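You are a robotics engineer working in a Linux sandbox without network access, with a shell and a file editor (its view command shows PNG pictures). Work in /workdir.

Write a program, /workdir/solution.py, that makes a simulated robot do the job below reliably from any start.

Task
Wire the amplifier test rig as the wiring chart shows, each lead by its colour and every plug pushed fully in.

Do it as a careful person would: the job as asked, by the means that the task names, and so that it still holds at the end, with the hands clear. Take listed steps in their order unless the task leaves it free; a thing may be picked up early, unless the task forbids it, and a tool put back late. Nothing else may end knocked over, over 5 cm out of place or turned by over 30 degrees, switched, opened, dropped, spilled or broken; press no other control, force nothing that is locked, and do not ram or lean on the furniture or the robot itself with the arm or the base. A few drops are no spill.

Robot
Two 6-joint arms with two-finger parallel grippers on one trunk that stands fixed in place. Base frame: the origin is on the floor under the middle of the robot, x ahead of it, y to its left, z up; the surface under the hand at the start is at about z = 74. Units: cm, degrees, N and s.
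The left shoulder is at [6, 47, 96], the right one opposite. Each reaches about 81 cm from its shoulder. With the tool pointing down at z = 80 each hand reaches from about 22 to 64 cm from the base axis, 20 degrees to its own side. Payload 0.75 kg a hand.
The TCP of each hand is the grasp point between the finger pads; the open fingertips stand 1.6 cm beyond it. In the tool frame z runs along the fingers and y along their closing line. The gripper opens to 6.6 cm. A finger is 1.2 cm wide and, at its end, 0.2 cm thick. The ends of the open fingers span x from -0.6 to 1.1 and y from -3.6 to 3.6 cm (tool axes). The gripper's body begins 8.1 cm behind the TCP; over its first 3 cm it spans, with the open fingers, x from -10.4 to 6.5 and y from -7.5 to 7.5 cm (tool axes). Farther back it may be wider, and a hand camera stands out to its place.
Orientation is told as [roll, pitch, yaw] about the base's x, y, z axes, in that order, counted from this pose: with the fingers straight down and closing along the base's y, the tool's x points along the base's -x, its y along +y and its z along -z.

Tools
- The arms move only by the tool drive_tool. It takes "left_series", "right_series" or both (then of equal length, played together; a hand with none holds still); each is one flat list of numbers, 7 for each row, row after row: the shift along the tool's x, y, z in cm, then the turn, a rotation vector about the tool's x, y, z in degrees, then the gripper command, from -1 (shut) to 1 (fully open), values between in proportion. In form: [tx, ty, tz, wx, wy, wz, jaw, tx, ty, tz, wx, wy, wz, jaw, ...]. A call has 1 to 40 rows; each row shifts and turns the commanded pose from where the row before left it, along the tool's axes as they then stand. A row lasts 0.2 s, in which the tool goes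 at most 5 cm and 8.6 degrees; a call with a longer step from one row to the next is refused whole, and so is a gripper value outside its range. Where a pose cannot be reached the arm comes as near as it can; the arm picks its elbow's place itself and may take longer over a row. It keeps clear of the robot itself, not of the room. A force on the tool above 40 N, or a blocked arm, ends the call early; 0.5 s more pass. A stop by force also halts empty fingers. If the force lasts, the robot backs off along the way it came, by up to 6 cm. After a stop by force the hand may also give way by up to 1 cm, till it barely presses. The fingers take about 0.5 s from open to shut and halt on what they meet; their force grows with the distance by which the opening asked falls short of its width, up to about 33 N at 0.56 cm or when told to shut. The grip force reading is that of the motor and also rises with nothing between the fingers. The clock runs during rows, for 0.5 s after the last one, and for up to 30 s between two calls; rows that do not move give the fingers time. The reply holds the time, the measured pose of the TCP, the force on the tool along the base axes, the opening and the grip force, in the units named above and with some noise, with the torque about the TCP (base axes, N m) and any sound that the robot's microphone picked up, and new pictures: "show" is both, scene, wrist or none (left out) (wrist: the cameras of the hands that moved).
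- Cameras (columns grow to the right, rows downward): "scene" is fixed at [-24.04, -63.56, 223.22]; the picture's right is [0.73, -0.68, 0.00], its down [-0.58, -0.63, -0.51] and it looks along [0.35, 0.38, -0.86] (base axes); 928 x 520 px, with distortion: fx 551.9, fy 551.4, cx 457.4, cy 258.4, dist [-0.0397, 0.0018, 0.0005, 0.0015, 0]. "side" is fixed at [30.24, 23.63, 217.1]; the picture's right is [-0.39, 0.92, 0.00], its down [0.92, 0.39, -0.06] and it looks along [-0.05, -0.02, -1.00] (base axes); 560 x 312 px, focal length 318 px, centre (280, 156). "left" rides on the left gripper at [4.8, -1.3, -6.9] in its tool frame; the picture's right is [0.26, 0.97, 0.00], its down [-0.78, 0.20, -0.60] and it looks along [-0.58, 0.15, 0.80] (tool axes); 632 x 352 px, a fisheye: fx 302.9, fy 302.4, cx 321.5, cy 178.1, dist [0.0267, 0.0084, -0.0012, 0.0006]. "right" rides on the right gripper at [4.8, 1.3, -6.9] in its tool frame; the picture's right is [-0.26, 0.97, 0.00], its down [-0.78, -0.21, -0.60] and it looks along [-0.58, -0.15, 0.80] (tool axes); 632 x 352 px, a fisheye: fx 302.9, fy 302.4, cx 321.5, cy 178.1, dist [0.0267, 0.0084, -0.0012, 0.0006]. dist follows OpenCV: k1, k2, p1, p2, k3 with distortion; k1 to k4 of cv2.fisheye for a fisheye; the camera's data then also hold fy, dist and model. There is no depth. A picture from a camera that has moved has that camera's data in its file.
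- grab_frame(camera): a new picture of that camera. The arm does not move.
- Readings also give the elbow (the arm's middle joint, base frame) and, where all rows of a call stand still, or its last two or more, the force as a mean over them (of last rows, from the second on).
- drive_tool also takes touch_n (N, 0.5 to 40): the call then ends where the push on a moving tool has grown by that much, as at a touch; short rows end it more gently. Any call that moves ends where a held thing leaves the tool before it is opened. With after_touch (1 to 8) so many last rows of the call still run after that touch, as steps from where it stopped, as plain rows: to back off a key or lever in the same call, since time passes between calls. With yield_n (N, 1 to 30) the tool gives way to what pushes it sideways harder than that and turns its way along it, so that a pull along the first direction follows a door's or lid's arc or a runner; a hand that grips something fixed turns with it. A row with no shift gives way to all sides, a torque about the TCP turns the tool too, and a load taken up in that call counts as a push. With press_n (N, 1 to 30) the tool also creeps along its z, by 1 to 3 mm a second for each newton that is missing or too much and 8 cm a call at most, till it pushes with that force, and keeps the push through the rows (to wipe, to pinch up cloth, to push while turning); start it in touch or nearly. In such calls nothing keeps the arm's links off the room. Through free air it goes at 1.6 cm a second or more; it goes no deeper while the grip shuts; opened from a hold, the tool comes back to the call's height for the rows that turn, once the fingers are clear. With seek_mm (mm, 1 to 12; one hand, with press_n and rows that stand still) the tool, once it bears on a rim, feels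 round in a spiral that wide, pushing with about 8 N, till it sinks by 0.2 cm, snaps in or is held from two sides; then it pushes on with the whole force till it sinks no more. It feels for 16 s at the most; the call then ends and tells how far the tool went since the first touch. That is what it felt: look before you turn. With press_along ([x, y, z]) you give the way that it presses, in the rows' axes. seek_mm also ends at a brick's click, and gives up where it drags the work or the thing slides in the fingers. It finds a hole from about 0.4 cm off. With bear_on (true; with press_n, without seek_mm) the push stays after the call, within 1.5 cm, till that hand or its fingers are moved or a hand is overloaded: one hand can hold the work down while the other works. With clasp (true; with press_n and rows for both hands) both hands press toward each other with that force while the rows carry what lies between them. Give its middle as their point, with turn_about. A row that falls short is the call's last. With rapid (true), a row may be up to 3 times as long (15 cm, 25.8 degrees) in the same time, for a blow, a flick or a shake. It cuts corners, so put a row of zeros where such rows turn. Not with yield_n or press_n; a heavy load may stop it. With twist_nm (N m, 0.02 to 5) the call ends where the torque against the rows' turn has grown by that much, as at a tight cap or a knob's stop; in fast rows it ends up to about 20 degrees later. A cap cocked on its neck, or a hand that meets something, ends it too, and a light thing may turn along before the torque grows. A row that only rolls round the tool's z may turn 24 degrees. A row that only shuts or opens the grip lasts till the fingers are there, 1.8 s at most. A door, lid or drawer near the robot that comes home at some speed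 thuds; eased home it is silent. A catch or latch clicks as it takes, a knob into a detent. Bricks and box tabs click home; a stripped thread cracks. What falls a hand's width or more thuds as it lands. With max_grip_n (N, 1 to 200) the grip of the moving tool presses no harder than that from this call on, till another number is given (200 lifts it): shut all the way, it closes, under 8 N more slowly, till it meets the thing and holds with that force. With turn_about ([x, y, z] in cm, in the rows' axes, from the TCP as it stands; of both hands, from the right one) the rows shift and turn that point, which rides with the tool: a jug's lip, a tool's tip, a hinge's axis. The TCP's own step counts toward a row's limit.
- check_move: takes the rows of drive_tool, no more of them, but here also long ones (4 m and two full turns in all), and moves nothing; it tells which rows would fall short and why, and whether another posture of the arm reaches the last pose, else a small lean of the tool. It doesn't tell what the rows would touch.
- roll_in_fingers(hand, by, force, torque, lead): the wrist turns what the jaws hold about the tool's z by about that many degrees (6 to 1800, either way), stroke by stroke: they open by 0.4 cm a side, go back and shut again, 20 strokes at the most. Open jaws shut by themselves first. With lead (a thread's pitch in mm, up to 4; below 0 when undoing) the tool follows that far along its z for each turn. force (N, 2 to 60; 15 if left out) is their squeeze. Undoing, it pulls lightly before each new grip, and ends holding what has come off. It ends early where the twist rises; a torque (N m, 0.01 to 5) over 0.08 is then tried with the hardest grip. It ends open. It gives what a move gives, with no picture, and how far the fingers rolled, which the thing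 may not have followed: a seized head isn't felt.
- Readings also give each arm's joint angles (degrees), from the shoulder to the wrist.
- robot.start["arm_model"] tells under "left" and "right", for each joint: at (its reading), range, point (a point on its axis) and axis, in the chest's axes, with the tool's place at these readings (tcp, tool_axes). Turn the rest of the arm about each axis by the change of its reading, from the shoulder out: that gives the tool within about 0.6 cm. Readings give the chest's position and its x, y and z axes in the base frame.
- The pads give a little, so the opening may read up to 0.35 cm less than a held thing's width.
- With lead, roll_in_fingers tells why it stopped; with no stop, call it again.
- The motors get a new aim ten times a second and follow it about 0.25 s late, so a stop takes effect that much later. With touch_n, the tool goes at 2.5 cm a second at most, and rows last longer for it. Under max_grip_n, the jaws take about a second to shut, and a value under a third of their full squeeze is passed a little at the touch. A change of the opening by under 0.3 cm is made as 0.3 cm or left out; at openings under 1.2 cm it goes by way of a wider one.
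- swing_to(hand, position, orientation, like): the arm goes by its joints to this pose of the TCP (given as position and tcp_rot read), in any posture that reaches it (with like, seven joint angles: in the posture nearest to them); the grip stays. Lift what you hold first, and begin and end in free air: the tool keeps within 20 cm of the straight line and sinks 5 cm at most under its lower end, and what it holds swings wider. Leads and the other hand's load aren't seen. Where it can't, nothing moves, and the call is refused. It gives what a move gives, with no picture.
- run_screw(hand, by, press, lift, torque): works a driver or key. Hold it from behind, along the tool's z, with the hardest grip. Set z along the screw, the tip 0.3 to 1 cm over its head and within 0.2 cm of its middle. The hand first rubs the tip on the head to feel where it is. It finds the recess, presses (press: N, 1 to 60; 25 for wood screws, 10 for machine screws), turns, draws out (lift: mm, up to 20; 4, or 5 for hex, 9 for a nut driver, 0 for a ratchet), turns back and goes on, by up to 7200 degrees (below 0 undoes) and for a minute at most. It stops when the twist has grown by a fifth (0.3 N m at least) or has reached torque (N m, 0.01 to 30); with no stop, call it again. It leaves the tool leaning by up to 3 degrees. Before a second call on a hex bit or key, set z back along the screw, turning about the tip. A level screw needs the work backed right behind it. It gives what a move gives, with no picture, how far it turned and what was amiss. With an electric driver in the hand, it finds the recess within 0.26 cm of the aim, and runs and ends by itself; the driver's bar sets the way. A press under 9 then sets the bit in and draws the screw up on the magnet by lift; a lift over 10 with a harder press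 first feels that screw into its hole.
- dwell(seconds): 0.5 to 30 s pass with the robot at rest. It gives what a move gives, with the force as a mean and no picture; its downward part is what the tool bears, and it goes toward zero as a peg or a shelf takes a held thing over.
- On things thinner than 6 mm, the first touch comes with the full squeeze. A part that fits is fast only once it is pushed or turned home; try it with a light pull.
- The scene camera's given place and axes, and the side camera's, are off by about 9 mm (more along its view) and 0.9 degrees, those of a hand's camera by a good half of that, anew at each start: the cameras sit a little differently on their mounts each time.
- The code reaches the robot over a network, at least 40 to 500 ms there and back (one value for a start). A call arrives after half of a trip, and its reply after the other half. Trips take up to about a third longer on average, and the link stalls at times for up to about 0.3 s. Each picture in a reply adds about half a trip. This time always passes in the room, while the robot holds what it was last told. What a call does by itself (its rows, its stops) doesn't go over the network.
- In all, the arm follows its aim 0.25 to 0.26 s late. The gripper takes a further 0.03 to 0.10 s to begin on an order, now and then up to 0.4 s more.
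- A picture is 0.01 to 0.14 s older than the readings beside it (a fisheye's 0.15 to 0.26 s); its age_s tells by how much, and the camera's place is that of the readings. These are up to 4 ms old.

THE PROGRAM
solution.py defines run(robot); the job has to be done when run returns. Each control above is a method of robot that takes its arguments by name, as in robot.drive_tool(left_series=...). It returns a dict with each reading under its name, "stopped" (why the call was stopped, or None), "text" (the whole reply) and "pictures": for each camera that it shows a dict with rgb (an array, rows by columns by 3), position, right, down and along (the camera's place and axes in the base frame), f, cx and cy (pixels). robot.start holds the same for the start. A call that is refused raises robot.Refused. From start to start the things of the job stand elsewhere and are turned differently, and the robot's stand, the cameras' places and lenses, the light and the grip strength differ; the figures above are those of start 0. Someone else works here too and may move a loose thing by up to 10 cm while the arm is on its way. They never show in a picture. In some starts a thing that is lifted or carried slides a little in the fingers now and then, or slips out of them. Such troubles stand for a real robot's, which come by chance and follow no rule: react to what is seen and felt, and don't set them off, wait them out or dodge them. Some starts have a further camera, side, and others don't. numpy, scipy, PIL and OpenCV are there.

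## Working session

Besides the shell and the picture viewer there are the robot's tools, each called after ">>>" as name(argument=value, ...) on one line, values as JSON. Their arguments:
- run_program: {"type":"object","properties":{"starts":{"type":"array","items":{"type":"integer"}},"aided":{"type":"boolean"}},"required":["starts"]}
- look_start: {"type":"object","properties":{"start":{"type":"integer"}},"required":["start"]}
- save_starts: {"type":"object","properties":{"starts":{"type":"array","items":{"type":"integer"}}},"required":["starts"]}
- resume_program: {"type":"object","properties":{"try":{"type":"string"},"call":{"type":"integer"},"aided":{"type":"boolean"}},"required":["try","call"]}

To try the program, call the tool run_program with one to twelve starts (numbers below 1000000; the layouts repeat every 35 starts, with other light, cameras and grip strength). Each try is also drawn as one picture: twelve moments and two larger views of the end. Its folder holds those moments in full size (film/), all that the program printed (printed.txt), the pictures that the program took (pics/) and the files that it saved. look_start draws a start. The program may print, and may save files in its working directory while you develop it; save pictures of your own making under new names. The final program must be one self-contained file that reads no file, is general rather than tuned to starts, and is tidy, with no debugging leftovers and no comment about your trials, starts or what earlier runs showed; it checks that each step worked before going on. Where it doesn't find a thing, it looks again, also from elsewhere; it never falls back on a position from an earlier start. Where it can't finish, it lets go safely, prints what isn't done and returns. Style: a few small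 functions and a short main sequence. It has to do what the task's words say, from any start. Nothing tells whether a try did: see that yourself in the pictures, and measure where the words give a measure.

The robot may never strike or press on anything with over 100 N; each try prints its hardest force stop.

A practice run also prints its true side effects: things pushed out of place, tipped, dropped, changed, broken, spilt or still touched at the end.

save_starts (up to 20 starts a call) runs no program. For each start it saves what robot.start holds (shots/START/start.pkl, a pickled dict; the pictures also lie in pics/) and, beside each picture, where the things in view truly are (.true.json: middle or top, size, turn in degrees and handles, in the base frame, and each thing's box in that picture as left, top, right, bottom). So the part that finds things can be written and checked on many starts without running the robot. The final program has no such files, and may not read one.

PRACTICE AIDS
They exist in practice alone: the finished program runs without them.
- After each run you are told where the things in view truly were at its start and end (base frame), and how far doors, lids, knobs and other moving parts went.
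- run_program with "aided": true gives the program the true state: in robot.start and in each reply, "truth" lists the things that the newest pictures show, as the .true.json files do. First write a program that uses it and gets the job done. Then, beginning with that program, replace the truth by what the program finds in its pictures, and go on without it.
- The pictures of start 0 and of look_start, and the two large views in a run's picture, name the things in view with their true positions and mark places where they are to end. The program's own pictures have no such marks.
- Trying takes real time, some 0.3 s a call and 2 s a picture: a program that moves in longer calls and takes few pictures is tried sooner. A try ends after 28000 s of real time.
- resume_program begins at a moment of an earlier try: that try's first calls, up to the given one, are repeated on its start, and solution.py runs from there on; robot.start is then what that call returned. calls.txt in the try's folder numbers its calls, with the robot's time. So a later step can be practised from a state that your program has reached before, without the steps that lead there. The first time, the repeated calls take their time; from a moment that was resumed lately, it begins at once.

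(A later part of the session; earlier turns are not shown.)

```bash
cd /workdir && ls && wc -l src/*.py
```

```text
a1.pkl
a1.py
a2.pkl
a2.py
a3.py
a4.py
a5.pkl
a5.py
a6.npy
a6.py
a7.py
b1.py
b2.py
b3.pkl
b3.py
b4.py
b5.py
b6.pkl
b6.py
ba.pkl
ba.py
base.py
build.py
c1.pkl
c1.py
c2.py
c3.pkl
c3.py
cal.pkl
cal.py
cal2.pkl
cam.py
d1.py
dev.py
exp.py
kin.py
lg.py
mont.py
mounts.pkl
pics
replay.py
runs
shots
show.py
solution.py
src
start0
t1.py
t10.py
t2.py
t3.py
t4.py
t5.py
t6.py
t7.py
t8.py
t9.py
trk.py
v
zoom.py
   84 src/10_geometry.py
  181 src/20_edges.py
  115 src/30_plugs.py
  145 src/40_arms.py
  140 src/50_rig.py
  175 src/60_leads.py
   10 src/90_main.py
  850 total
```

```bash
cd /workdir && cat src/10_geometry.py src/20_edges.py src/30_plugs.py
```

```text
"""Wire the amplifier test rig with two soft arms and their hand cameras.

The rig stands loose and slides before a plug goes home, so the plugs are first set into their
sockets; the rig is then drawn near, held from behind while they are pressed home, and put back.
Poses are 4 x 4 matrices, in cm. Rig frame: origin on the table under the middle of the front
faces, x into the sockets, z up. Plug frame: origin at the body's rear shoulder, x to the pin.
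"""
from collections import namedtuple

import cv2
import numpy as np
from numpy.linalg import inv, norm
from scipy.optimize import least_squares
from scipy.spatial.transform import Rotation

TABLE = 74.0
SOCKET_Z = 4.24
SOCKETS = {'supply -': 31.72, 'supply +': 27.31, '10A': 17.99, 'COM': 13.98, 'DC +': 6.55, 'DC -': 2.97,
           'IN': -1.24, 'SPK +': -5.42, 'SPK -': -9.02, 'OUT': -17.22, 'speaker +': -27.48,
           'speaker -': -31.48}
CHART = {'black': ('supply -', 'DC -'), 'red': ('supply +', '10A'), 'yellow': ('COM', 'DC +'),
         'green': ('OUT', 'IN'), 'blue': ('speaker +', 'SPK +'), 'white': ('speaker -', 'SPK -')}
# Left side, right side, top, back and colour of each unit on the rig's board.
UNITS = [(35.5, 23.53, 8.16, 10.56, (150, 145, 128)), (20.74, 11.21, 6.18, 10.72, (45, 43, 42)),
         (8.7, -11.19, 6.18, 9.84, (45, 43, 42)), (-13.7, -20.67, 6.14, 10.0, (150, 145, 128)),
         (-23.52, -35.4, 8.14, 10.7, (135, 100, 55))]


class Unfinished(Exception):
    """A step that could not be done."""


# ---------------------------------------------------------------- geometry

def unit(v):
    return v / (norm(v, axis=-1, keepdims=True) + 1e-12)


def pose(position=(0, 0, 0), roll=0, pitch=0, yaw=0):
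    T = np.eye(4)
    T[:3, :3] = Rotation.from_euler('xyz', [roll, pitch, yaw], degrees=True).as_matrix()
    T[:3, 3] = position
    return T


def hand(position, roll=0, pitch=0, yaw=0):
    """A tool pose, with the angles counted from fingers straight down."""
    return pose(position, roll, pitch, yaw) @ np.diag([-1., 1, -1, 1])


def heading(T):
    return np.degrees(np.arctan2(T[1, 0], T[0, 0]))


def placed(T, points):
    return np.asarray(points, float) @ T[:3, :3].T + T[:3, 3]


def nudged(T, step):
    """T shifted by step[:3] and turned about its own origin by the rotation vector step[3:]."""
    T = T.copy()
    T[:3, :3] = cv2.Rodrigues(step[3:])[0] @ T[:3, :3]
    T[:3, 3] += step[:3]
    return T


def difference(A, B):
    """The step that takes B to A."""
    return np.r_[A[:3, 3] - B[:3, 3], Rotation.from_matrix(A[:3, :3] @ B[:3, :3].T).as_rotvec()]


def level(T, height):
    """T laid flat at that height."""
    return pose((*T[:2, 3], height), yaw=heading(T))


def wrapped(angle):
    return (angle + 180) % 360 - 180


def grid(*axes):
    return np.stack(np.meshgrid(*axes, indexing='ij'), -1)


# ---------------------------------------------------------------- pictures and edge models

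def tones(rgb):
    """Log brightness and two log colour differences: their changes do not depend on the light."""
    mix = np.array([[1 / 3, 1 / 3, 1 / 3], [1, 0, -1], [.5, -1, .5]], np.float32)
    return np.log(np.asarray(rgb, np.float32) + 25) @ mix.T


def sample(image, uv):
    maps = uv.astype(np.float32).reshape(-1, uv.shape[-2], 2)
    return cv2.remap(image, maps, None, cv2.INTER_LINEAR).reshape(*uv.shape[:-1], -1)


class View:
    """A hand camera's picture; `free` marks the pixels that the fingers do not cover."""

    def __init__(self, picture, opening):
        self.lens, self.opening = picture, opening
        self.tones = tones(picture['rgb'])
        self.free = np.pad(np.ones(np.subtract(self.tones.shape[:2], 8), np.float32), 4)

    def pixels(self, points):
        """Fisheye projection of points given in the camera's frame."""
        radius = np.hypot(points[..., 0], points[..., 1]) + 1e-9
        angle, k = np.arctan2(radius, points[..., 2]), self.lens['dist']
        scale = angle * np.polyval([*k[::-1], 1], angle * angle) / radius
        return (points[..., :2] * scale[..., None] * (self.lens['f'], self.lens['fy'])
                + (self.lens['cx'], self.lens['cy']))

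    def slopes(self, blur):
        smooth = cv2.GaussianBlur(self.tones, (0, 0), blur)
        return [cv2.Sobel(smooth, -1, *axis, scale=1 / 8) * self.free[..., None]
                for axis in ((1, 0), (0, 1))]

    def cover(self, corners):
        """Mark the convex body with these corners (camera frame) as hiding what lies behind it."""
        mixes = np.concatenate([corners * s + corners[:, None] * (1 - s) for s in (0, .25, .5)])
        outline = cv2.convexHull(self.pixels(mixes.reshape(-1, 3)).astype(np.int32))
        cv2.fillPoly(self.free, [outline], 0)
        cv2.polylines(self.free, [outline], True, 0, 5)

    def cover_fingers(self, mount):
        tip = [(-.17, 0, 1.6), (.78, 0, 1.6), (.78, .2, 1.6)]
        waist = [(-1.3, .3, -1.3), (1, .4, -2.4), (1.6, 1.9, -2.5)]
        root = [(-4.4, 2, -15), (-1.3, 1, -8.4), (1, 3.9, -3.8), (2.5, 3.1, -4.9), (-6, 4.5, -7.4)]
        for side in (1, -1):
            for part in (tip + waist, waist + root):
                self.cover(placed(inv(mount), np.add(part, (0, self.opening / 2, 0)) * (1, side, 1)))


def line(a, b, outward, change=(0, 0, 0), spacing=.4):
    """Edge samples: point, tangent, outward direction, change of tones outward (0: unknown)."""
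    a, b = np.array(a, float), np.array(b, float)
    count = max(2, int(norm(b - a) / spacing))
    return [[a + (b - a) * (i + .5) / count, unit(b - a), outward, change] for i in range(count)]


def ring(y, radius, change, count=20):
    spokes = [np.array([0, np.cos(a), np.sin(a)]) for a in np.arange(count) * 2 * np.pi / count]
    return [[(-.05, y, SOCKET_Z) + radius * s, np.cross((1, 0, 0), s), s, change] for s in spokes]


def rig_edges():
    mat, wood, table, rim = tones([(100, 108, 116), (125, 97, 58), (190, 180, 165), (150, 146, 132)])
    red, black, dark, lid, board = tones([(150, 30, 30), (33, 32, 30), (45, 43, 42), (68, 65, 63), (40, 90, 170)])
    edges = line((-.9, 37.55, 1.06), (-.9, -37.55, 1.06), (-1, 0, 0), wood - mat, .6)
    edges += line((-1.22, 38, 0), (-1.22, -38, 0), (-1, 0, -1), table - wood, .6)
    edges += line((.96, 7.77, 6.31), (.96, -10.23, 6.31), (-1, 0, 0), lid - board, .6)
    for side, y in ((1, 7.77), (-1, -10.23)):
        edges += line((-.9, 37.55 * side, 1.06), (3, 37.55 * side, 1.06), (0, side, 0), wood - mat)
        edges += line((.96, y, 6.31), (6, y, 6.31), (0, side, 0), lid - board)
    for left, right, top, back, colour in UNITS:
        edges += line((0, left, 1.06), (0, right, 1.06), (-1, 0, -1), mat - tones(colour))
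        edges += line((0, left, top), (0, right, top), (1, 0, 1), tones(np.multiply(colour, 1.5)) - tones(colour))
        edges += line((back, left, top), (back, right, top), (1, 0, 0), spacing=.6)
        for side, y in ((1, left), (-1, right)):
            edges += line((0, y, 1.06), (0, y, top), (0, side, 0), spacing=.3)
            edges += line((0, y, top), (back, y, top), (0, side, 0), spacing=.8)
    for name, y in SOCKETS.items():
        if name in ('IN', 'OUT'):
            edges += ring(y, .23, (1, 0, 0), 10)
        if name[-1] in '+A':
            edges += ring(y, .68, rim - red)
        elif -12 < y < 20:
            edges += ring(y, .92, dark - rim)
        elif name != 'OUT':
            edges += ring(y, .69, rim - black)
    return np.array(edges)


def finger_edges(opening):
    edges = []
    for side in (1, -1):
        corners = [(-1.476, .354, -2), (-.173, 0, 1.59), (.776, 0, 1.6), (.776, .203, 1.6), (1.31, 1.319, -1)]
        corners = np.add(corners, (0, opening / 2, 0)) * (1, side, 1)
        for i, outward in ((0, (-1, -side, 0)), (1, (0, -side, 1)), (3, (1, side, 1))):
            edges += line(corners[i], corners[i + 1], outward, (1, 0, 0), .09)
    return np.array(edges)


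RIG_EDGES = rig_edges()
Fit = namedtuple('Fit', 'score matched visible to_camera pivot certainty')


def project_edges(view, edges, to_camera):
    """Pixels and picture normals of edge samples."""
    uv, along, outward = (view.pixels(placed(to_camera, edges[:, 0] + offset))
                          for offset in (0, .01 * edges[:, 1], .01 * edges[:, 2]))
    normal = unit(along - uv)[:, ::-1] * (1, -1)
    return uv, normal * np.sign(((outward - uv) * normal).sum(1, keepdims=True))


def edge_response(slopes, uv, normal, change):
    """Contrast across each edge sample at the pixels uv, and its likeness (0..1) to that edge."""
    gx, gy = sample(slopes[0], uv), sample(slopes[1], uv)
    across = gx * normal[:, None, :1] + gy * normal[:, None, 1:]
    size = np.sqrt((gx ** 2 + gy ** 2).sum(-1)) + 1e-9
    contrast = np.where(change.any(1)[:, None], (across * unit(change)[:, None]).sum(-1), norm(across, axis=-1))
    return contrast, np.clip(contrast / size, 0, 1) ** 4 * size / (size + .02)


def edge_offsets(slopes, uv, normal, change, reach):
    """Distance along the normal to the best matching picture edge, and that match's quality."""
    steps = np.arange(-reach - 1, reach + 1.01, .5)
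    contrast, like = edge_response(slopes, uv[:, None] + steps[:, None] * normal[:, None], normal, change)
    before, here, after = contrast[:, :-2], contrast[:, 1:-1], contrast[:, 2:]
    merit = ((here > before) & (here >= after) & (here > .012)) * like[:, 1:-1]
    best = np.arange(len(uv)), (merit * np.exp(-.5 * (steps[1:-1] / reach) ** 2)).argmax(1)
    bend = np.minimum(before[best] - 2 * here[best] + after[best], -1e-9)
    offset = steps[1:-1][best[1]] + np.clip((before[best] - after[best]) / bend, -1, 1) / 4
    return offset, np.where(merit[best] > .3, merit[best], 0)


def refine(view, slopes, edges, to_camera, guess, spread, pivot, reaches=(9, 6, 4, 3, 2, 2)):
    """Slide a model onto the picture's edges, held near the guess (both: model to camera)."""
    pivot = pose(pivot)
    prior = 1 / np.r_[spread[:3], np.radians(spread[3:])] ** 2
    for reach in reaches:
        uv, normal = project_edges(view, edges, to_camera)
        offset, quality = edge_offsets(slopes, uv, normal, edges[:, 3], reach)
        pull = np.stack([((view.pixels(placed(to_camera, edges[:, 0] + 1e-3 * e)) - uv) * normal).sum(1)
                         for e in np.eye(3)], 1) / 1e-3
        J = np.c_[pull, np.cross(edges[:, 0] - pivot[:3, 3], pull)]
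        drift, step = difference(inv(guess) @ to_camera @ pivot, pivot), np.zeros(6)
        for tolerance in (1, .6, .35, .35):
            weight = quality / (1 + ((offset - J @ step) / (reach * tolerance)) ** 2) ** 2
            certainty = J.T @ (J * weight[:, None]) / 4
            step = np.linalg.solve(certainty + np.diag(prior), J.T @ (weight * offset) / 4 - prior * drift)
        to_camera = to_camera @ nudged(pivot, step) @ inv(pivot)
    score = weight.sum() - prior @ (drift + step) ** 2 / 2
    return Fit(score, weight, sample(view.free, uv)[:, 0], to_camera, pivot, certainty)


def share(fit):
    """How much of the model's visible edges was found in the picture."""
    return fit.matched.sum() / max(fit.visible.sum(), 60)


def fit_model(view, edges, guess, span, spread, yaws=(0,)):
    """The model's best fit within shifts of `span` round the guess."""
    distance = norm(placed(guess, edges[:, 0]), axis=1)
    edges, cell = edges[distance < distance.min() + 30], np.percentile(distance, 15) / 60
    shifts = grid(*[np.linspace(-s, s, 2 * round(s / cell / k) + 1) * (s > cell * k / 2)
                    for s, k in zip(span, (1, 1, 2))]).reshape(-1, 3)
    coarse, few, trials = view.slopes(3), edges[::1 + len(edges) // 250], []
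    for yaw in yaws:
        turned = guess @ pose(yaw=yaw)
        normal = project_edges(view, few, turned)[1]
        merit = np.concatenate([
            edge_response(coarse, view.pixels(placed(turned, few[:, :1] + part)), normal, few[:, 3])[1].sum(0)
            for part in np.array_split(shifts, 1 + len(shifts) // 500)])
        for _ in range(6):
            best = merit.argmax()
            trials.append((merit[best], turned @ pose(shifts[best])))
            merit[norm(shifts - shifts[best], axis=1) < 3.1 * cell] = -1
    fine = view.slopes(1)
    starts = [guess] + [T for _, T in sorted(trials, key=lambda t: -t[0])[:7]]
    pivot = placed(inv(guess), (0, 0, 12))
    return max((refine(view, fine, edges, T, guess, spread, pivot) for T in starts), key=lambda fit: fit.score)


# ---------------------------------------------------------------- finding plugs

PIXEL, RADIUS = .1, .55
# Tones of each lead and of a gilt pin against the table top.
LOOKS = {'black': (-.95, -.04, .02), 'red': (-.58, .8, .4), 'yellow': (-.27, .92, -.33),
         'green': (-.53, -.13, -.41), 'blue': (-.45, -.8, .06), 'white': (.18, -.03, 0), 'pin': (-.3, .25, -.08)}
Plug = namedtuple('Plug', 'score colour pose')


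def patch(xs, ys):
    """Points that fill the range xs at the distances ys on both sides of a plug's axis."""
    return grid(np.arange(xs[0], xs[1] + .01, .15), np.r_[ys, np.negative(ys)]).reshape(-1, 2)


BODY, TAIL, PIN = patch((.08, 2.7), (.1, .3, .45)), patch((-1.2, -.15), (.05,)), patch((3, 4.1), (.05,))
BESIDE, JAWS = patch((0, 2.7), (.7, .9, 1.1)), patch((.3, 2.1), (.85, 1.1, 1.35))
ENDS = np.r_[patch((2.85, 3.5), (.3, .45)), patch((-.75, -.15), (.5, .65)), patch((4.6, 5), (.1,))]


def likeness(contrast, colour):
    """How much (0..1) each pixel's contrast with the table is that of the colour."""
    weights = (1, 1.5, 2) if colour in ('black', 'white') else (.35, 1, 1.5)
    look, contrast = np.multiply(LOOKS[colour], weights), contrast * weights
    along = contrast @ unit(look)
    across = norm(contrast - along[..., None] * unit(look), axis=-1)
    return (np.clip(along / norm(look) * 2.5 - .8, 0, 1)
            * np.clip(2 - across / (.05 + .25 * np.abs(along)), 0, 1)).astype(np.float32)


def table_contrast(view, corner, size):
    """The picture redrawn at the height of a lying plug's axis, as contrast with the table round about."""
    axes = [c + np.arange(0, s, PIXEL) for c, s in zip(corner, size)]
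    points = placed(inv(view.camera), grid(*axes, [TABLE + RADIUS])[:, :, 0])
    uv = view.pixels(points)
    image, seen = sample(view.tones, uv), (sample(view.free, uv)[..., 0] > .9) & (norm(points, axis=-1) < 48)
    sparse = np.pad(np.where(seen[..., None], image, np.inf)[3::6, 3::6], ((5, 5), (5, 5), (0, 0)), 'edge')
    windows = np.lib.stride_tricks.sliding_window_view(sparse, (11, 11), (0, 1))
    ranked = np.sort(windows.reshape(*windows.shape[:3], -1))
    rank = (np.isfinite(ranked).sum(-1) * (.6, .5, .5)).astype(int)
    table = np.nan_to_num(np.take_along_axis(ranked, rank[..., None], -1)[..., 0], posinf=0)
    return (image - cv2.resize(table.astype(np.float32), image.shape[1::-1])) * seen[..., None], seen


def plug_edges(colour, eye):
    """A plug's outline as seen from `eye`, in parts: two sides, the front, two pin sides, the tail."""
    facing, change = np.arctan2(eye[2], eye[1]), np.negative(LOOKS[colour])

    def spoke(turn):
        return np.array([0, np.cos(facing + turn), np.sin(facing + turn)])

    def flank(side, x0, r0, x1, r1, change):
        out = spoke(side * np.arccos(r0 / np.hypot(*eye[1:])))
        return line((x0, 0, 0) + r0 * out, (x1, 0, 0) + r1 * out, out, change, .2)

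    rim = [spoke(turn + np.pi * (eye[0] > 2.7)) for turn in (-1.1, -.9, -.7, -.5, .5, .7, .9, 1.1)]
    front = [[(2.7, 0, 0) + .56 * s, np.cross((1, 0, 0), s), (1, 0, 0), change] for s in rim]
    return ([flank(side, 0, .56, 2.7, .56, change) for side in (1, -1)] + [front]
            + [flank(side, 3.1, .2, 4.11, .2, (0, 0, 0)) for side in (1, -1)]
            + [flank(1, -1, .22, -.15, .37, change) + flank(-1, -1, .22, -.15, .37, change)])


def fit_plug(view, slopes, colour, guess, spread):
    """The plug's pose near the guess, and how well each part of its outline shows."""
    to_camera = inv(view.camera) @ guess
    parts = plug_edges(colour, inv(to_camera)[:3, 3])
    reach = max(2, 55 / norm(to_camera[:3, 3]))
    fit = refine(view, slopes, np.concatenate(parts), to_camera, to_camera, spread, (1.35, 0, 0), (2 * reach, reach, reach))
    shown = [part.mean() for part in np.split(fit.matched, np.cumsum([len(part) for part in parts])[:-1])]
    return view.camera @ fit.to_camera, np.array(shown)


def coverage(image, points, poses):
    """An image's mean over a plug's points, for plugs with their middles and headings at `poses`."""
    c, s = np.cos(np.radians(poses[:, 2:])), np.sin(np.radians(poses[:, 2:]))
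    x, y = points[:, 0] - 1.35, points[:, 1]
    uv = np.stack([poses[:, 1:2] + s * x + c * y, poses[:, :1] + c * x - s * y], -1) / PIXEL
    return sample(image.astype(np.float32, copy=False), uv).mean((1, 2))


def plug_shapes(own, pin):
    """Score, middle and heading of each plug-shaped patch in the images of lead and pin colour."""
    def best_of(poses):
        poses = poses.reshape(-1, 3)
        merit = sum(weight * coverage(image, points, poses) for weight, image, points in (
            (1, own, BODY), (.3, own, TAIL), (.3, pin, PIN), (-.7, own, BESIDE), (-.5, own, ENDS)))
        return merit.max() / 1.6, poses[merit.argmax()]

    blobs = cv2.GaussianBlur(own, (0, 0), 4) - cv2.GaussianBlur(own, (0, 0), 14)
    peaks = np.argwhere((blobs > .25) & (blobs == cv2.dilate(blobs, np.ones((11, 11)))))
    coarse, fine = np.linspace(-.75, .75, 7), np.linspace(-.2, .2, 5)
    for peak in sorted(peaks, key=lambda p: -blobs[tuple(p)])[:25]:
        _, rough = best_of(grid(coarse, coarse, np.arange(0, 360, 12)) + (*peak * PIXEL, 0))
        yield best_of(grid(fine, fine, np.arange(-9, 10, 3)) + rough)


def find_plugs(view, colours, middle, reach):
    """Plugs of these colours lying on the table within `reach` of `middle`, the freest first."""
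    corner = np.subtract(middle[:2], reach + 4)
    contrast, seen = table_contrast(view, corner, (2 * reach + 8,) * 2)
    slopes, clutter, plugs = view.slopes(.8), norm(contrast, axis=-1) > .3, []
    for colour in colours:
        own = likeness(contrast, colour)
        pin = likeness(contrast, 'pin') if colour != 'green' else np.clip(abs(contrast[..., 0]) * 5, 0, 1) * (1 - own)
        for score, at in plug_shapes(own, pin):
            visible, body, tip, crowded = (coverage(image, points, at[None])[0] for image, points in (
                (seen, np.r_[BODY, PIN]), (own, BODY), (pin, PIN), (clutter, JAWS)))
            if score > .5 and visible > .9 and body > .6 and tip > .35:
                guess = pose((*corner + at[:2], TABLE + RADIUS), yaw=at[2]) @ pose((-1.35, 0, 0))
                plug, shown = fit_plug(view, slopes, colour, guess, (.3, .3, .01, .1, .1, 8))
                note('cand', colour, plug[:2, 3], heading(plug), 'score', score, body, tip, crowded, shown)
                if shown.mean() > .15:
                    plugs.append(Plug(score + shown.mean() - 2 * crowded, colour, level(plug, TABLE + RADIUS)))
    return sorted(plugs, key=lambda plug: -plug.score)
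```

```bash
cd /workdir && cat src/40_arms.py src/50_rig.py
```

```text
# ---------------------------------------------------------------- arms

JOINTS = [0, 1, 3, 4, 5, 6]
STIFFNESS = np.array([310, 340, 600, 150, 250, 60]) / np.radians(1)
# Where friction leaves each joint beside its command, after rising and after falling.
LAG = np.radians([[-.25, -.37, -.3, -.5, -.3, -.3], [.25, 1.03, .56, .5, .3, .3]])


class Arm:
    """A soft arm. `tool` is the true pose of its TCP: the read joints plus their `offsets`."""

    def __init__(self, robot, side):
        model, chest = robot.start['arm_model'][side], pose(robot.start['chest position'])
        chest[:3, :3] = np.transpose(robot.start['chest axes'])
        self.robot, self.side, self.sign = robot, side, 1 if side == 'left' else -1
        self.zero, self.limits = np.radians(model['at'])[JOINTS], np.radians(model['range'])[JOINTS]
        self.points, self.axes = placed(chest, model['point'])[JOINTS], unit(np.array(model['axis'])[JOINTS] @ chest[:3, :3].T)
        self.rest = chest @ pose(model['tcp'])
        self.rest[:3, :3] = Rotation.from_matrix(chest[:3, :3] @ np.transpose(model['tool_axes'])).as_matrix()
        self.offsets, self.lag, self.mount, self.jaws, self.other = np.zeros(6), LAG.copy(), None, 6.6, None
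        self.read(robot.start)
        self.command = self.joints

    @property
    def tool(self):
        return self.forward(self.joints + self.offsets)[0]

    def read(self, reply):
        side = self.side
        self.opening, self.picture = reply[side + '_gripper_width'], reply.get('pictures', {}).get(side)
        self.joints = self.solve(hand(reply[side + '_position'], *reply[side + '_tcp_rot']),
                                 np.radians(reply[side + '_joint angles'])[JOINTS])

    def forward(self, joints):
        """Tool pose and Jacobian at these joint angles."""
        T, axes, points = np.eye(4), [], []
        for axis, point, angle in zip(self.axes, self.points, joints - self.zero):
            axes.append(T[:3, :3] @ axis)
            points.append(placed(T, point))
            turn = cv2.Rodrigues(axis * angle)[0]
            T = T @ np.block([[turn, (point - turn @ point)[:, None]], [0, 0, 0, 1]])
        T = T @ self.rest
        return T, np.c_[np.cross(axes, T[:3, 3] - points), axes].T

    def bearing(self, T):
        return np.degrees(np.arctan2(*(T[:2, 3] - self.points[0, :2])[::-1]))

    def coordinates(self, T):
        """Position, roll, pitch and yaw, with the yaw inside the wrist's range."""
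        roll, pitch, yaw = Rotation.from_matrix((T @ hand((0, 0, 0)))[:3, :3]).as_euler('xyz', degrees=True)
        return np.r_[T[:3, 3], roll, pitch, self.bearing(T) + wrapped(yaw - self.bearing(T))]

    def solve(self, T, joints=None):
        if joints is None:
            bearing, yaw = self.bearing(T), self.coordinates(T)[5]
            joints = np.radians([bearing * self.axes[0, 2], 10, 90, 0, 70, (bearing - yaw) * self.axes[0, 2]])
        weights = np.repeat([1, 20], 3)
        for _ in range(40):
            here, J = self.forward(joints)
            miss, J = difference(T, here) * weights, J * weights[:, None]
            if norm(miss) < 1e-3:
                break
            step = np.linalg.solve(J.T @ J + .05 * np.eye(6), J.T @ miss)
            joints = joints + step * min(1, .3 / abs(step).max())
        return joints

    def reaches(self, T):
        """Whether the arm gets there with its elbow and its wrist still bent."""
        joints = self.solve(T)
        return (norm(difference(T, self.forward(joints)[0])) < .02
                and joints[2] > np.radians(40) and joints[4] * np.cos(joints[3]) > np.radians(13)
                and np.all(abs(joints - self.limits.mean(1)) < np.ptp(self.limits, axis=1) / 2 - .05))

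    def command_for(self, goal, push):
        """Joint command that brings the tool to rest at the goal, pressing with the force `push`."""
        joints = self.solve(goal) - self.offsets
        if norm(goal[:3, 3] - self.tool[:3, 3]) > 10:
            self.lag = LAG.copy()
        way = joints - self.joints
        lag = np.select([way > 4e-4, way < -4e-4], self.lag, np.clip(self.joints - self.command, *self.lag))
        return joints - lag + self.forward(joints)[1][:3].T @ push / STIFFNESS

    def learn_lag(self, before):
        lag, way, middle = self.joints - self.command, self.joints - before, self.lag.mean(0)
        self.lag[0] = np.where((way > 4e-4) & (lag < middle) | (lag < self.lag[0]), lag, self.lag[0])
        self.lag[1] = np.where((way < -4e-4) & (lag > middle) | (lag > self.lag[1]), lag, self.lag[1])
        self.lag = np.clip(self.lag, 4 * LAG[0], 4 * LAG[1])

    def series(self, ends, count, hold):
        poses = [hand(c[:3], *c[3:]) for c in np.linspace(*ends, count + 1)]
        steps = [difference(inv(a) @ b, np.eye(4)) for a, b in zip(poses, poses[1:])] + [np.zeros(6)] * hold
        return [float(v) for step in steps for v in (*step[:3], *np.degrees(step[3:]), self.jaws / 3.3 - 1)]

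    def view(self):
        view = View(self.picture, self.opening)
        view.camera = self.tool @ self.mount
        view.cover_fingers(self.mount)
        return view


def drive(commands, speed=4, hold=1, look=False):
    """Take the arms to these joint commands together; False if the move was stopped."""
    ends = {arm: [arm.coordinates(arm.forward(q)[0]) for q in (arm.command, command)] for arm, command in commands.items()}
    count = int(max(max(norm(b[:3] - a[:3]) / speed, norm(b[3:] - a[3:]) / 6.5) for a, b in ends.values())) + 1
    if count + hold > 38:
        halves = {arm: (arm.command + command) / 2 for arm, command in commands.items()}
        return drive(halves, speed, 0) and drive(commands, speed, hold, look)
    series = {arm.side + '_series': arm.series(ends[arm], count, hold + look) for arm in commands}
    first = next(iter(commands))
    reply = first.robot.drive_tool(show='wrist' if look else 'none', **series)
    for arm in (first, first.other):
        arm.read(reply)
        arm.command = arm.joints if reply['stopped'] else commands.get(arm, arm.command)
    return not reply['stopped']


def move(goals, push=None, **options):
    """Take the tools to these true poses: through free air, or pressing with the force `push`."""
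    before = {arm: arm.joints for arm in goals}
    done = drive({arm: arm.command_for(goal, np.zeros(3) if push is None else push) for arm, goal in goals.items()}, **options)
    for arm in goals:
        note('move', arm.side[0], arm.coordinates(goals[arm]), 'err', difference(arm.tool, goals[arm]) * DEG, 'w', arm.opening)
        if done and push is None:
            arm.learn_lag(before[arm])
    return done


def set_jaws(arm, width):
    arm.jaws = width
    return drive({arm: arm.command}, hold=3)


def shifted(T, x=0, y=0, z=0):
    return pose((x, y, z)) @ T


def least_lean(arm, make, pitches):
    """The first pitch, and the smallest roll with it, at which the arm reaches all of `make(pitch, roll)`."""
    for most in (10, 40):
        for pitch in pitches:
            for roll in -arm.sign * np.arange(0, most + 1, 5):
                if all(arm.reaches(T) for T in make(pitch, roll)):
                    return pitch, roll


# ---------------------------------------------------------------- finding the rig

OFFSET_SPREAD = np.radians([.9, .4, .4, 2, 1.5, 1.5])
# Place before the rig and roll, pitch and yaw of the left hand; the right hand mirrors them.
SURVEY = [((-11, 22, 23), 0, -15, 0), ((-10, 26, 19), 0, -10, 35), ((-11, 21, 18), 0, -10, -45),
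          ((-15, 17, 12), -15, -25, 0), ((-15, 45, 16), 0, -15, -60), ((-9, 32, 13), 10, -20, 0)]


class Bench:
    """The two arms, the rig's pose and the colour that sits in each socket."""

    def __init__(self, robot):
        self.arms = left, right = Arm(robot, 'left'), Arm(robot, 'right')
        left.other, right.other = right, left
        self.rig, self.plugged, self.seated = pose((47, 0, TABLE)), {}, set()


def mirrored(arm, position, roll=0, pitch=0, yaw=0):
    return hand(np.multiply(position, (1, arm.sign, 1)), roll * arm.sign, pitch, yaw * arm.sign)


def find_mounts(arms):
    """Find each camera's true place on its hand from the outline of the open fingers."""
    fits = {arm: [] for arm in arms}
    for spot in ((27, 42, 98), (24, 30, 92), (27, 55, 94), (22, 36, 88)):
        move({arm: mirrored(arm, spot, pitch=5) for arm in arms}, look=True)
        for arm in arms:
            camera = pose(arm.picture['position'])
            camera[:3, :3] = np.transpose([arm.picture[axis] for axis in ('right', 'down', 'along')])
            fits[arm].append(fit_model(View(arm.picture, arm.opening), finger_edges(arm.opening),
                                       inv(camera) @ arm.tool, (1.8, 1.8, 1.8), (.7, .7, .7, .4, .4, .4)))
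            arm.mount = inv(max(fits[arm], key=share).to_camera)
            note('mount', arm.side, share(fits[arm][-1]), arm.mount[:3, 3])
        if all(max(map(share, fits[arm])) > .62 for arm in arms):
            return


def fit_rig(view, guess, span, spread):
    yaws = np.linspace(-6, 6, 5) if span[1] > 5 else (0,)
    fit = fit_model(view, RIG_EDGES, inv(view.camera) @ guess, span, spread, yaws)
    note('rigfit', span, fit.score, share(fit), difference(view.camera @ fit.to_camera, guess) * DEG)
    return fit if share(fit) > .2 and fit.score > 25 else None


def calibrate(bench, sightings):
    """Find the joint offsets and the rig's pose that explain all sightings (arm, joints, fit)."""
    slack = np.diag(np.repeat([.07, np.radians(.15)], 3) ** 2)
    weights = [inv(np.linalg.cholesky(inv(fit.certainty + 1e-2 * np.eye(6)) + slack)) for *_, fit in sightings]

    def misfit(x):
        bench.rig, terms = pose(x[:3], yaw=x[3]), [[(x[2] - TABLE) / .03]]
        for arm, offsets in zip(bench.arms, x[4:].reshape(2, 6)):
            arm.offsets = offsets * OFFSET_SPREAD
        for weight, (arm, joints, fit) in zip(weights, sightings):
            seen = arm.forward(joints + arm.offsets)[0] @ arm.mount @ fit.to_camera
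            terms.append(weight @ difference(inv(seen) @ bench.rig @ fit.pivot, fit.pivot))
        return np.concatenate(terms + [x[4:]])

    guess = np.r_[bench.rig[:3, 3], heading(bench.rig), *(arm.offsets / OFFSET_SPREAD for arm in bench.arms)]
    misfit(least_squares(misfit, guess, loss='soft_l1', f_scale=2, ftol=1e-5, max_nfev=30).x)
    note('calib', bench.rig[:3, 3], heading(bench.rig), *(np.degrees(a.offsets) for a in bench.arms), 'cost', norm(misfit(np.r_[bench.rig[:3, 3], heading(bench.rig), *(arm.offsets / OFFSET_SPREAD for arm in bench.arms)])) ** 2)


def survey(bench):
    """Look at the rig from several sides, which also shows each arm's joint offsets."""
    find_mounts(bench.arms)
    sightings = []
    for tried, (spot, *angles) in enumerate(SURVEY * 2, 1):
        spot = spot if sightings else (*spot[:2], 23)
        move({arm: bench.rig @ mirrored(arm, spot, *angles) for arm in bench.arms}, look=True)
        for arm in bench.arms:
            known = sum(seer is arm for seer, *_ in sightings)
            fit = (known and fit_rig(arm.view(), bench.rig, (2.5, 2.5, 1), (2, 2, 2, 4, 4, 4))
                   or fit_rig(arm.view(), bench.rig, (10, 16, 2), (8, 8, 3, 4, 4, 6)))
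            if fit:
                sightings.append((arm, arm.joints, fit))
                calibrate(bench, sightings)
        if tried >= len(SURVEY) and all(sum(seer is arm for seer, *_ in sightings) > 3 for arm in bench.arms):
            return
    raise Unfinished('the rig was not found')


def sight_rig(bench, arm, span=1.5):
    """The rig's pose as this arm's newest picture shows it, or None."""
    view = arm.view()
    fit = fit_rig(view, bench.rig, (span, span, 0), (span, span, .2, .25, .25, span))
    if fit:
        bench.rig = level(view.camera @ fit.to_camera @ fit.pivot, 0) @ pose(-fit.pivot[:3, 3] * (1, 1, 0))
        bench.rig[2, 3] = TABLE
        return view.camera @ fit.to_camera


def locate_rig(bench, arm):
    """Look at the rig from well above, from further places if need be."""
    for spot in ((-7, 22, 19), (-10, 28, 23), (-4, 16, 23)):
        goal = bench.rig @ mirrored(arm, spot, pitch=-10)
        move({arm: shifted(arm.tool, z=max(0, TABLE + 13 - arm.tool[2, 3]))})
        move({arm: goal}, look=True)
        if sight_rig(bench, arm, 3) is not None or sight_rig(bench, arm, 12) is not None:
            return
    raise Unfinished('the rig is lost from sight')


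def park(*arms):
    move({arm: mirrored(arm, (28, 52, 96), pitch=10) for arm in arms})


# ---------------------------------------------------------------- moving the rig

def finger_at(rig, position, pitch, roll):
    """A tool pose at a place in the rig's frame, leaning back and then sideways."""
    return rig @ pose(position, roll=roll) @ hand((0, 0, 0), pitch=pitch)


def draw_near(bench, face):
    """Hook the shut fingers behind the end units and pull the rig's front to x = face."""
    def hooks(rig, x, z):
        return {arm: finger_at(rig, (x, 31 * arm.sign, z), *leans[arm]) for arm in bench.arms}

    for _ in range(4):
        start, goal = bench.rig, pose((face, bench.rig[1, 3], TABLE))
        if start[0, 3] < face + 1.5 and abs(heading(start)) < 3:
            return
        leans = {arm: least_lean(arm, lambda *lean: [finger_at(start, (13.3, 31 * arm.sign, 7.4), *lean)], (-20, -10))
                 for arm in bench.arms}
        if None in leans.values():
            break
        for arm in bench.arms:
            arm.jaws = 0
        for x, z in ((3, 15), (12, 12), (13.3, 10), (13.3, 7.4)):
            move(hooks(start, x, z))
        for part in (.1, 1):
            move(hooks(nudged(start, part * difference(goal, start)), 12.3, 7.4), push=(-6, 0, 0), speed=1)
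        bench.rig = shifted(goal, x=np.mean([arm.tool[0, 3] for arm in bench.arms]) - 12.3 - face)
        for x, z in ((13.5, 7.6), (13, 15)):
            move(hooks(bench.rig, x, z))
        locate_rig(bench, bench.arms[0])
    raise Unfinished('the rig could not be drawn near')
```

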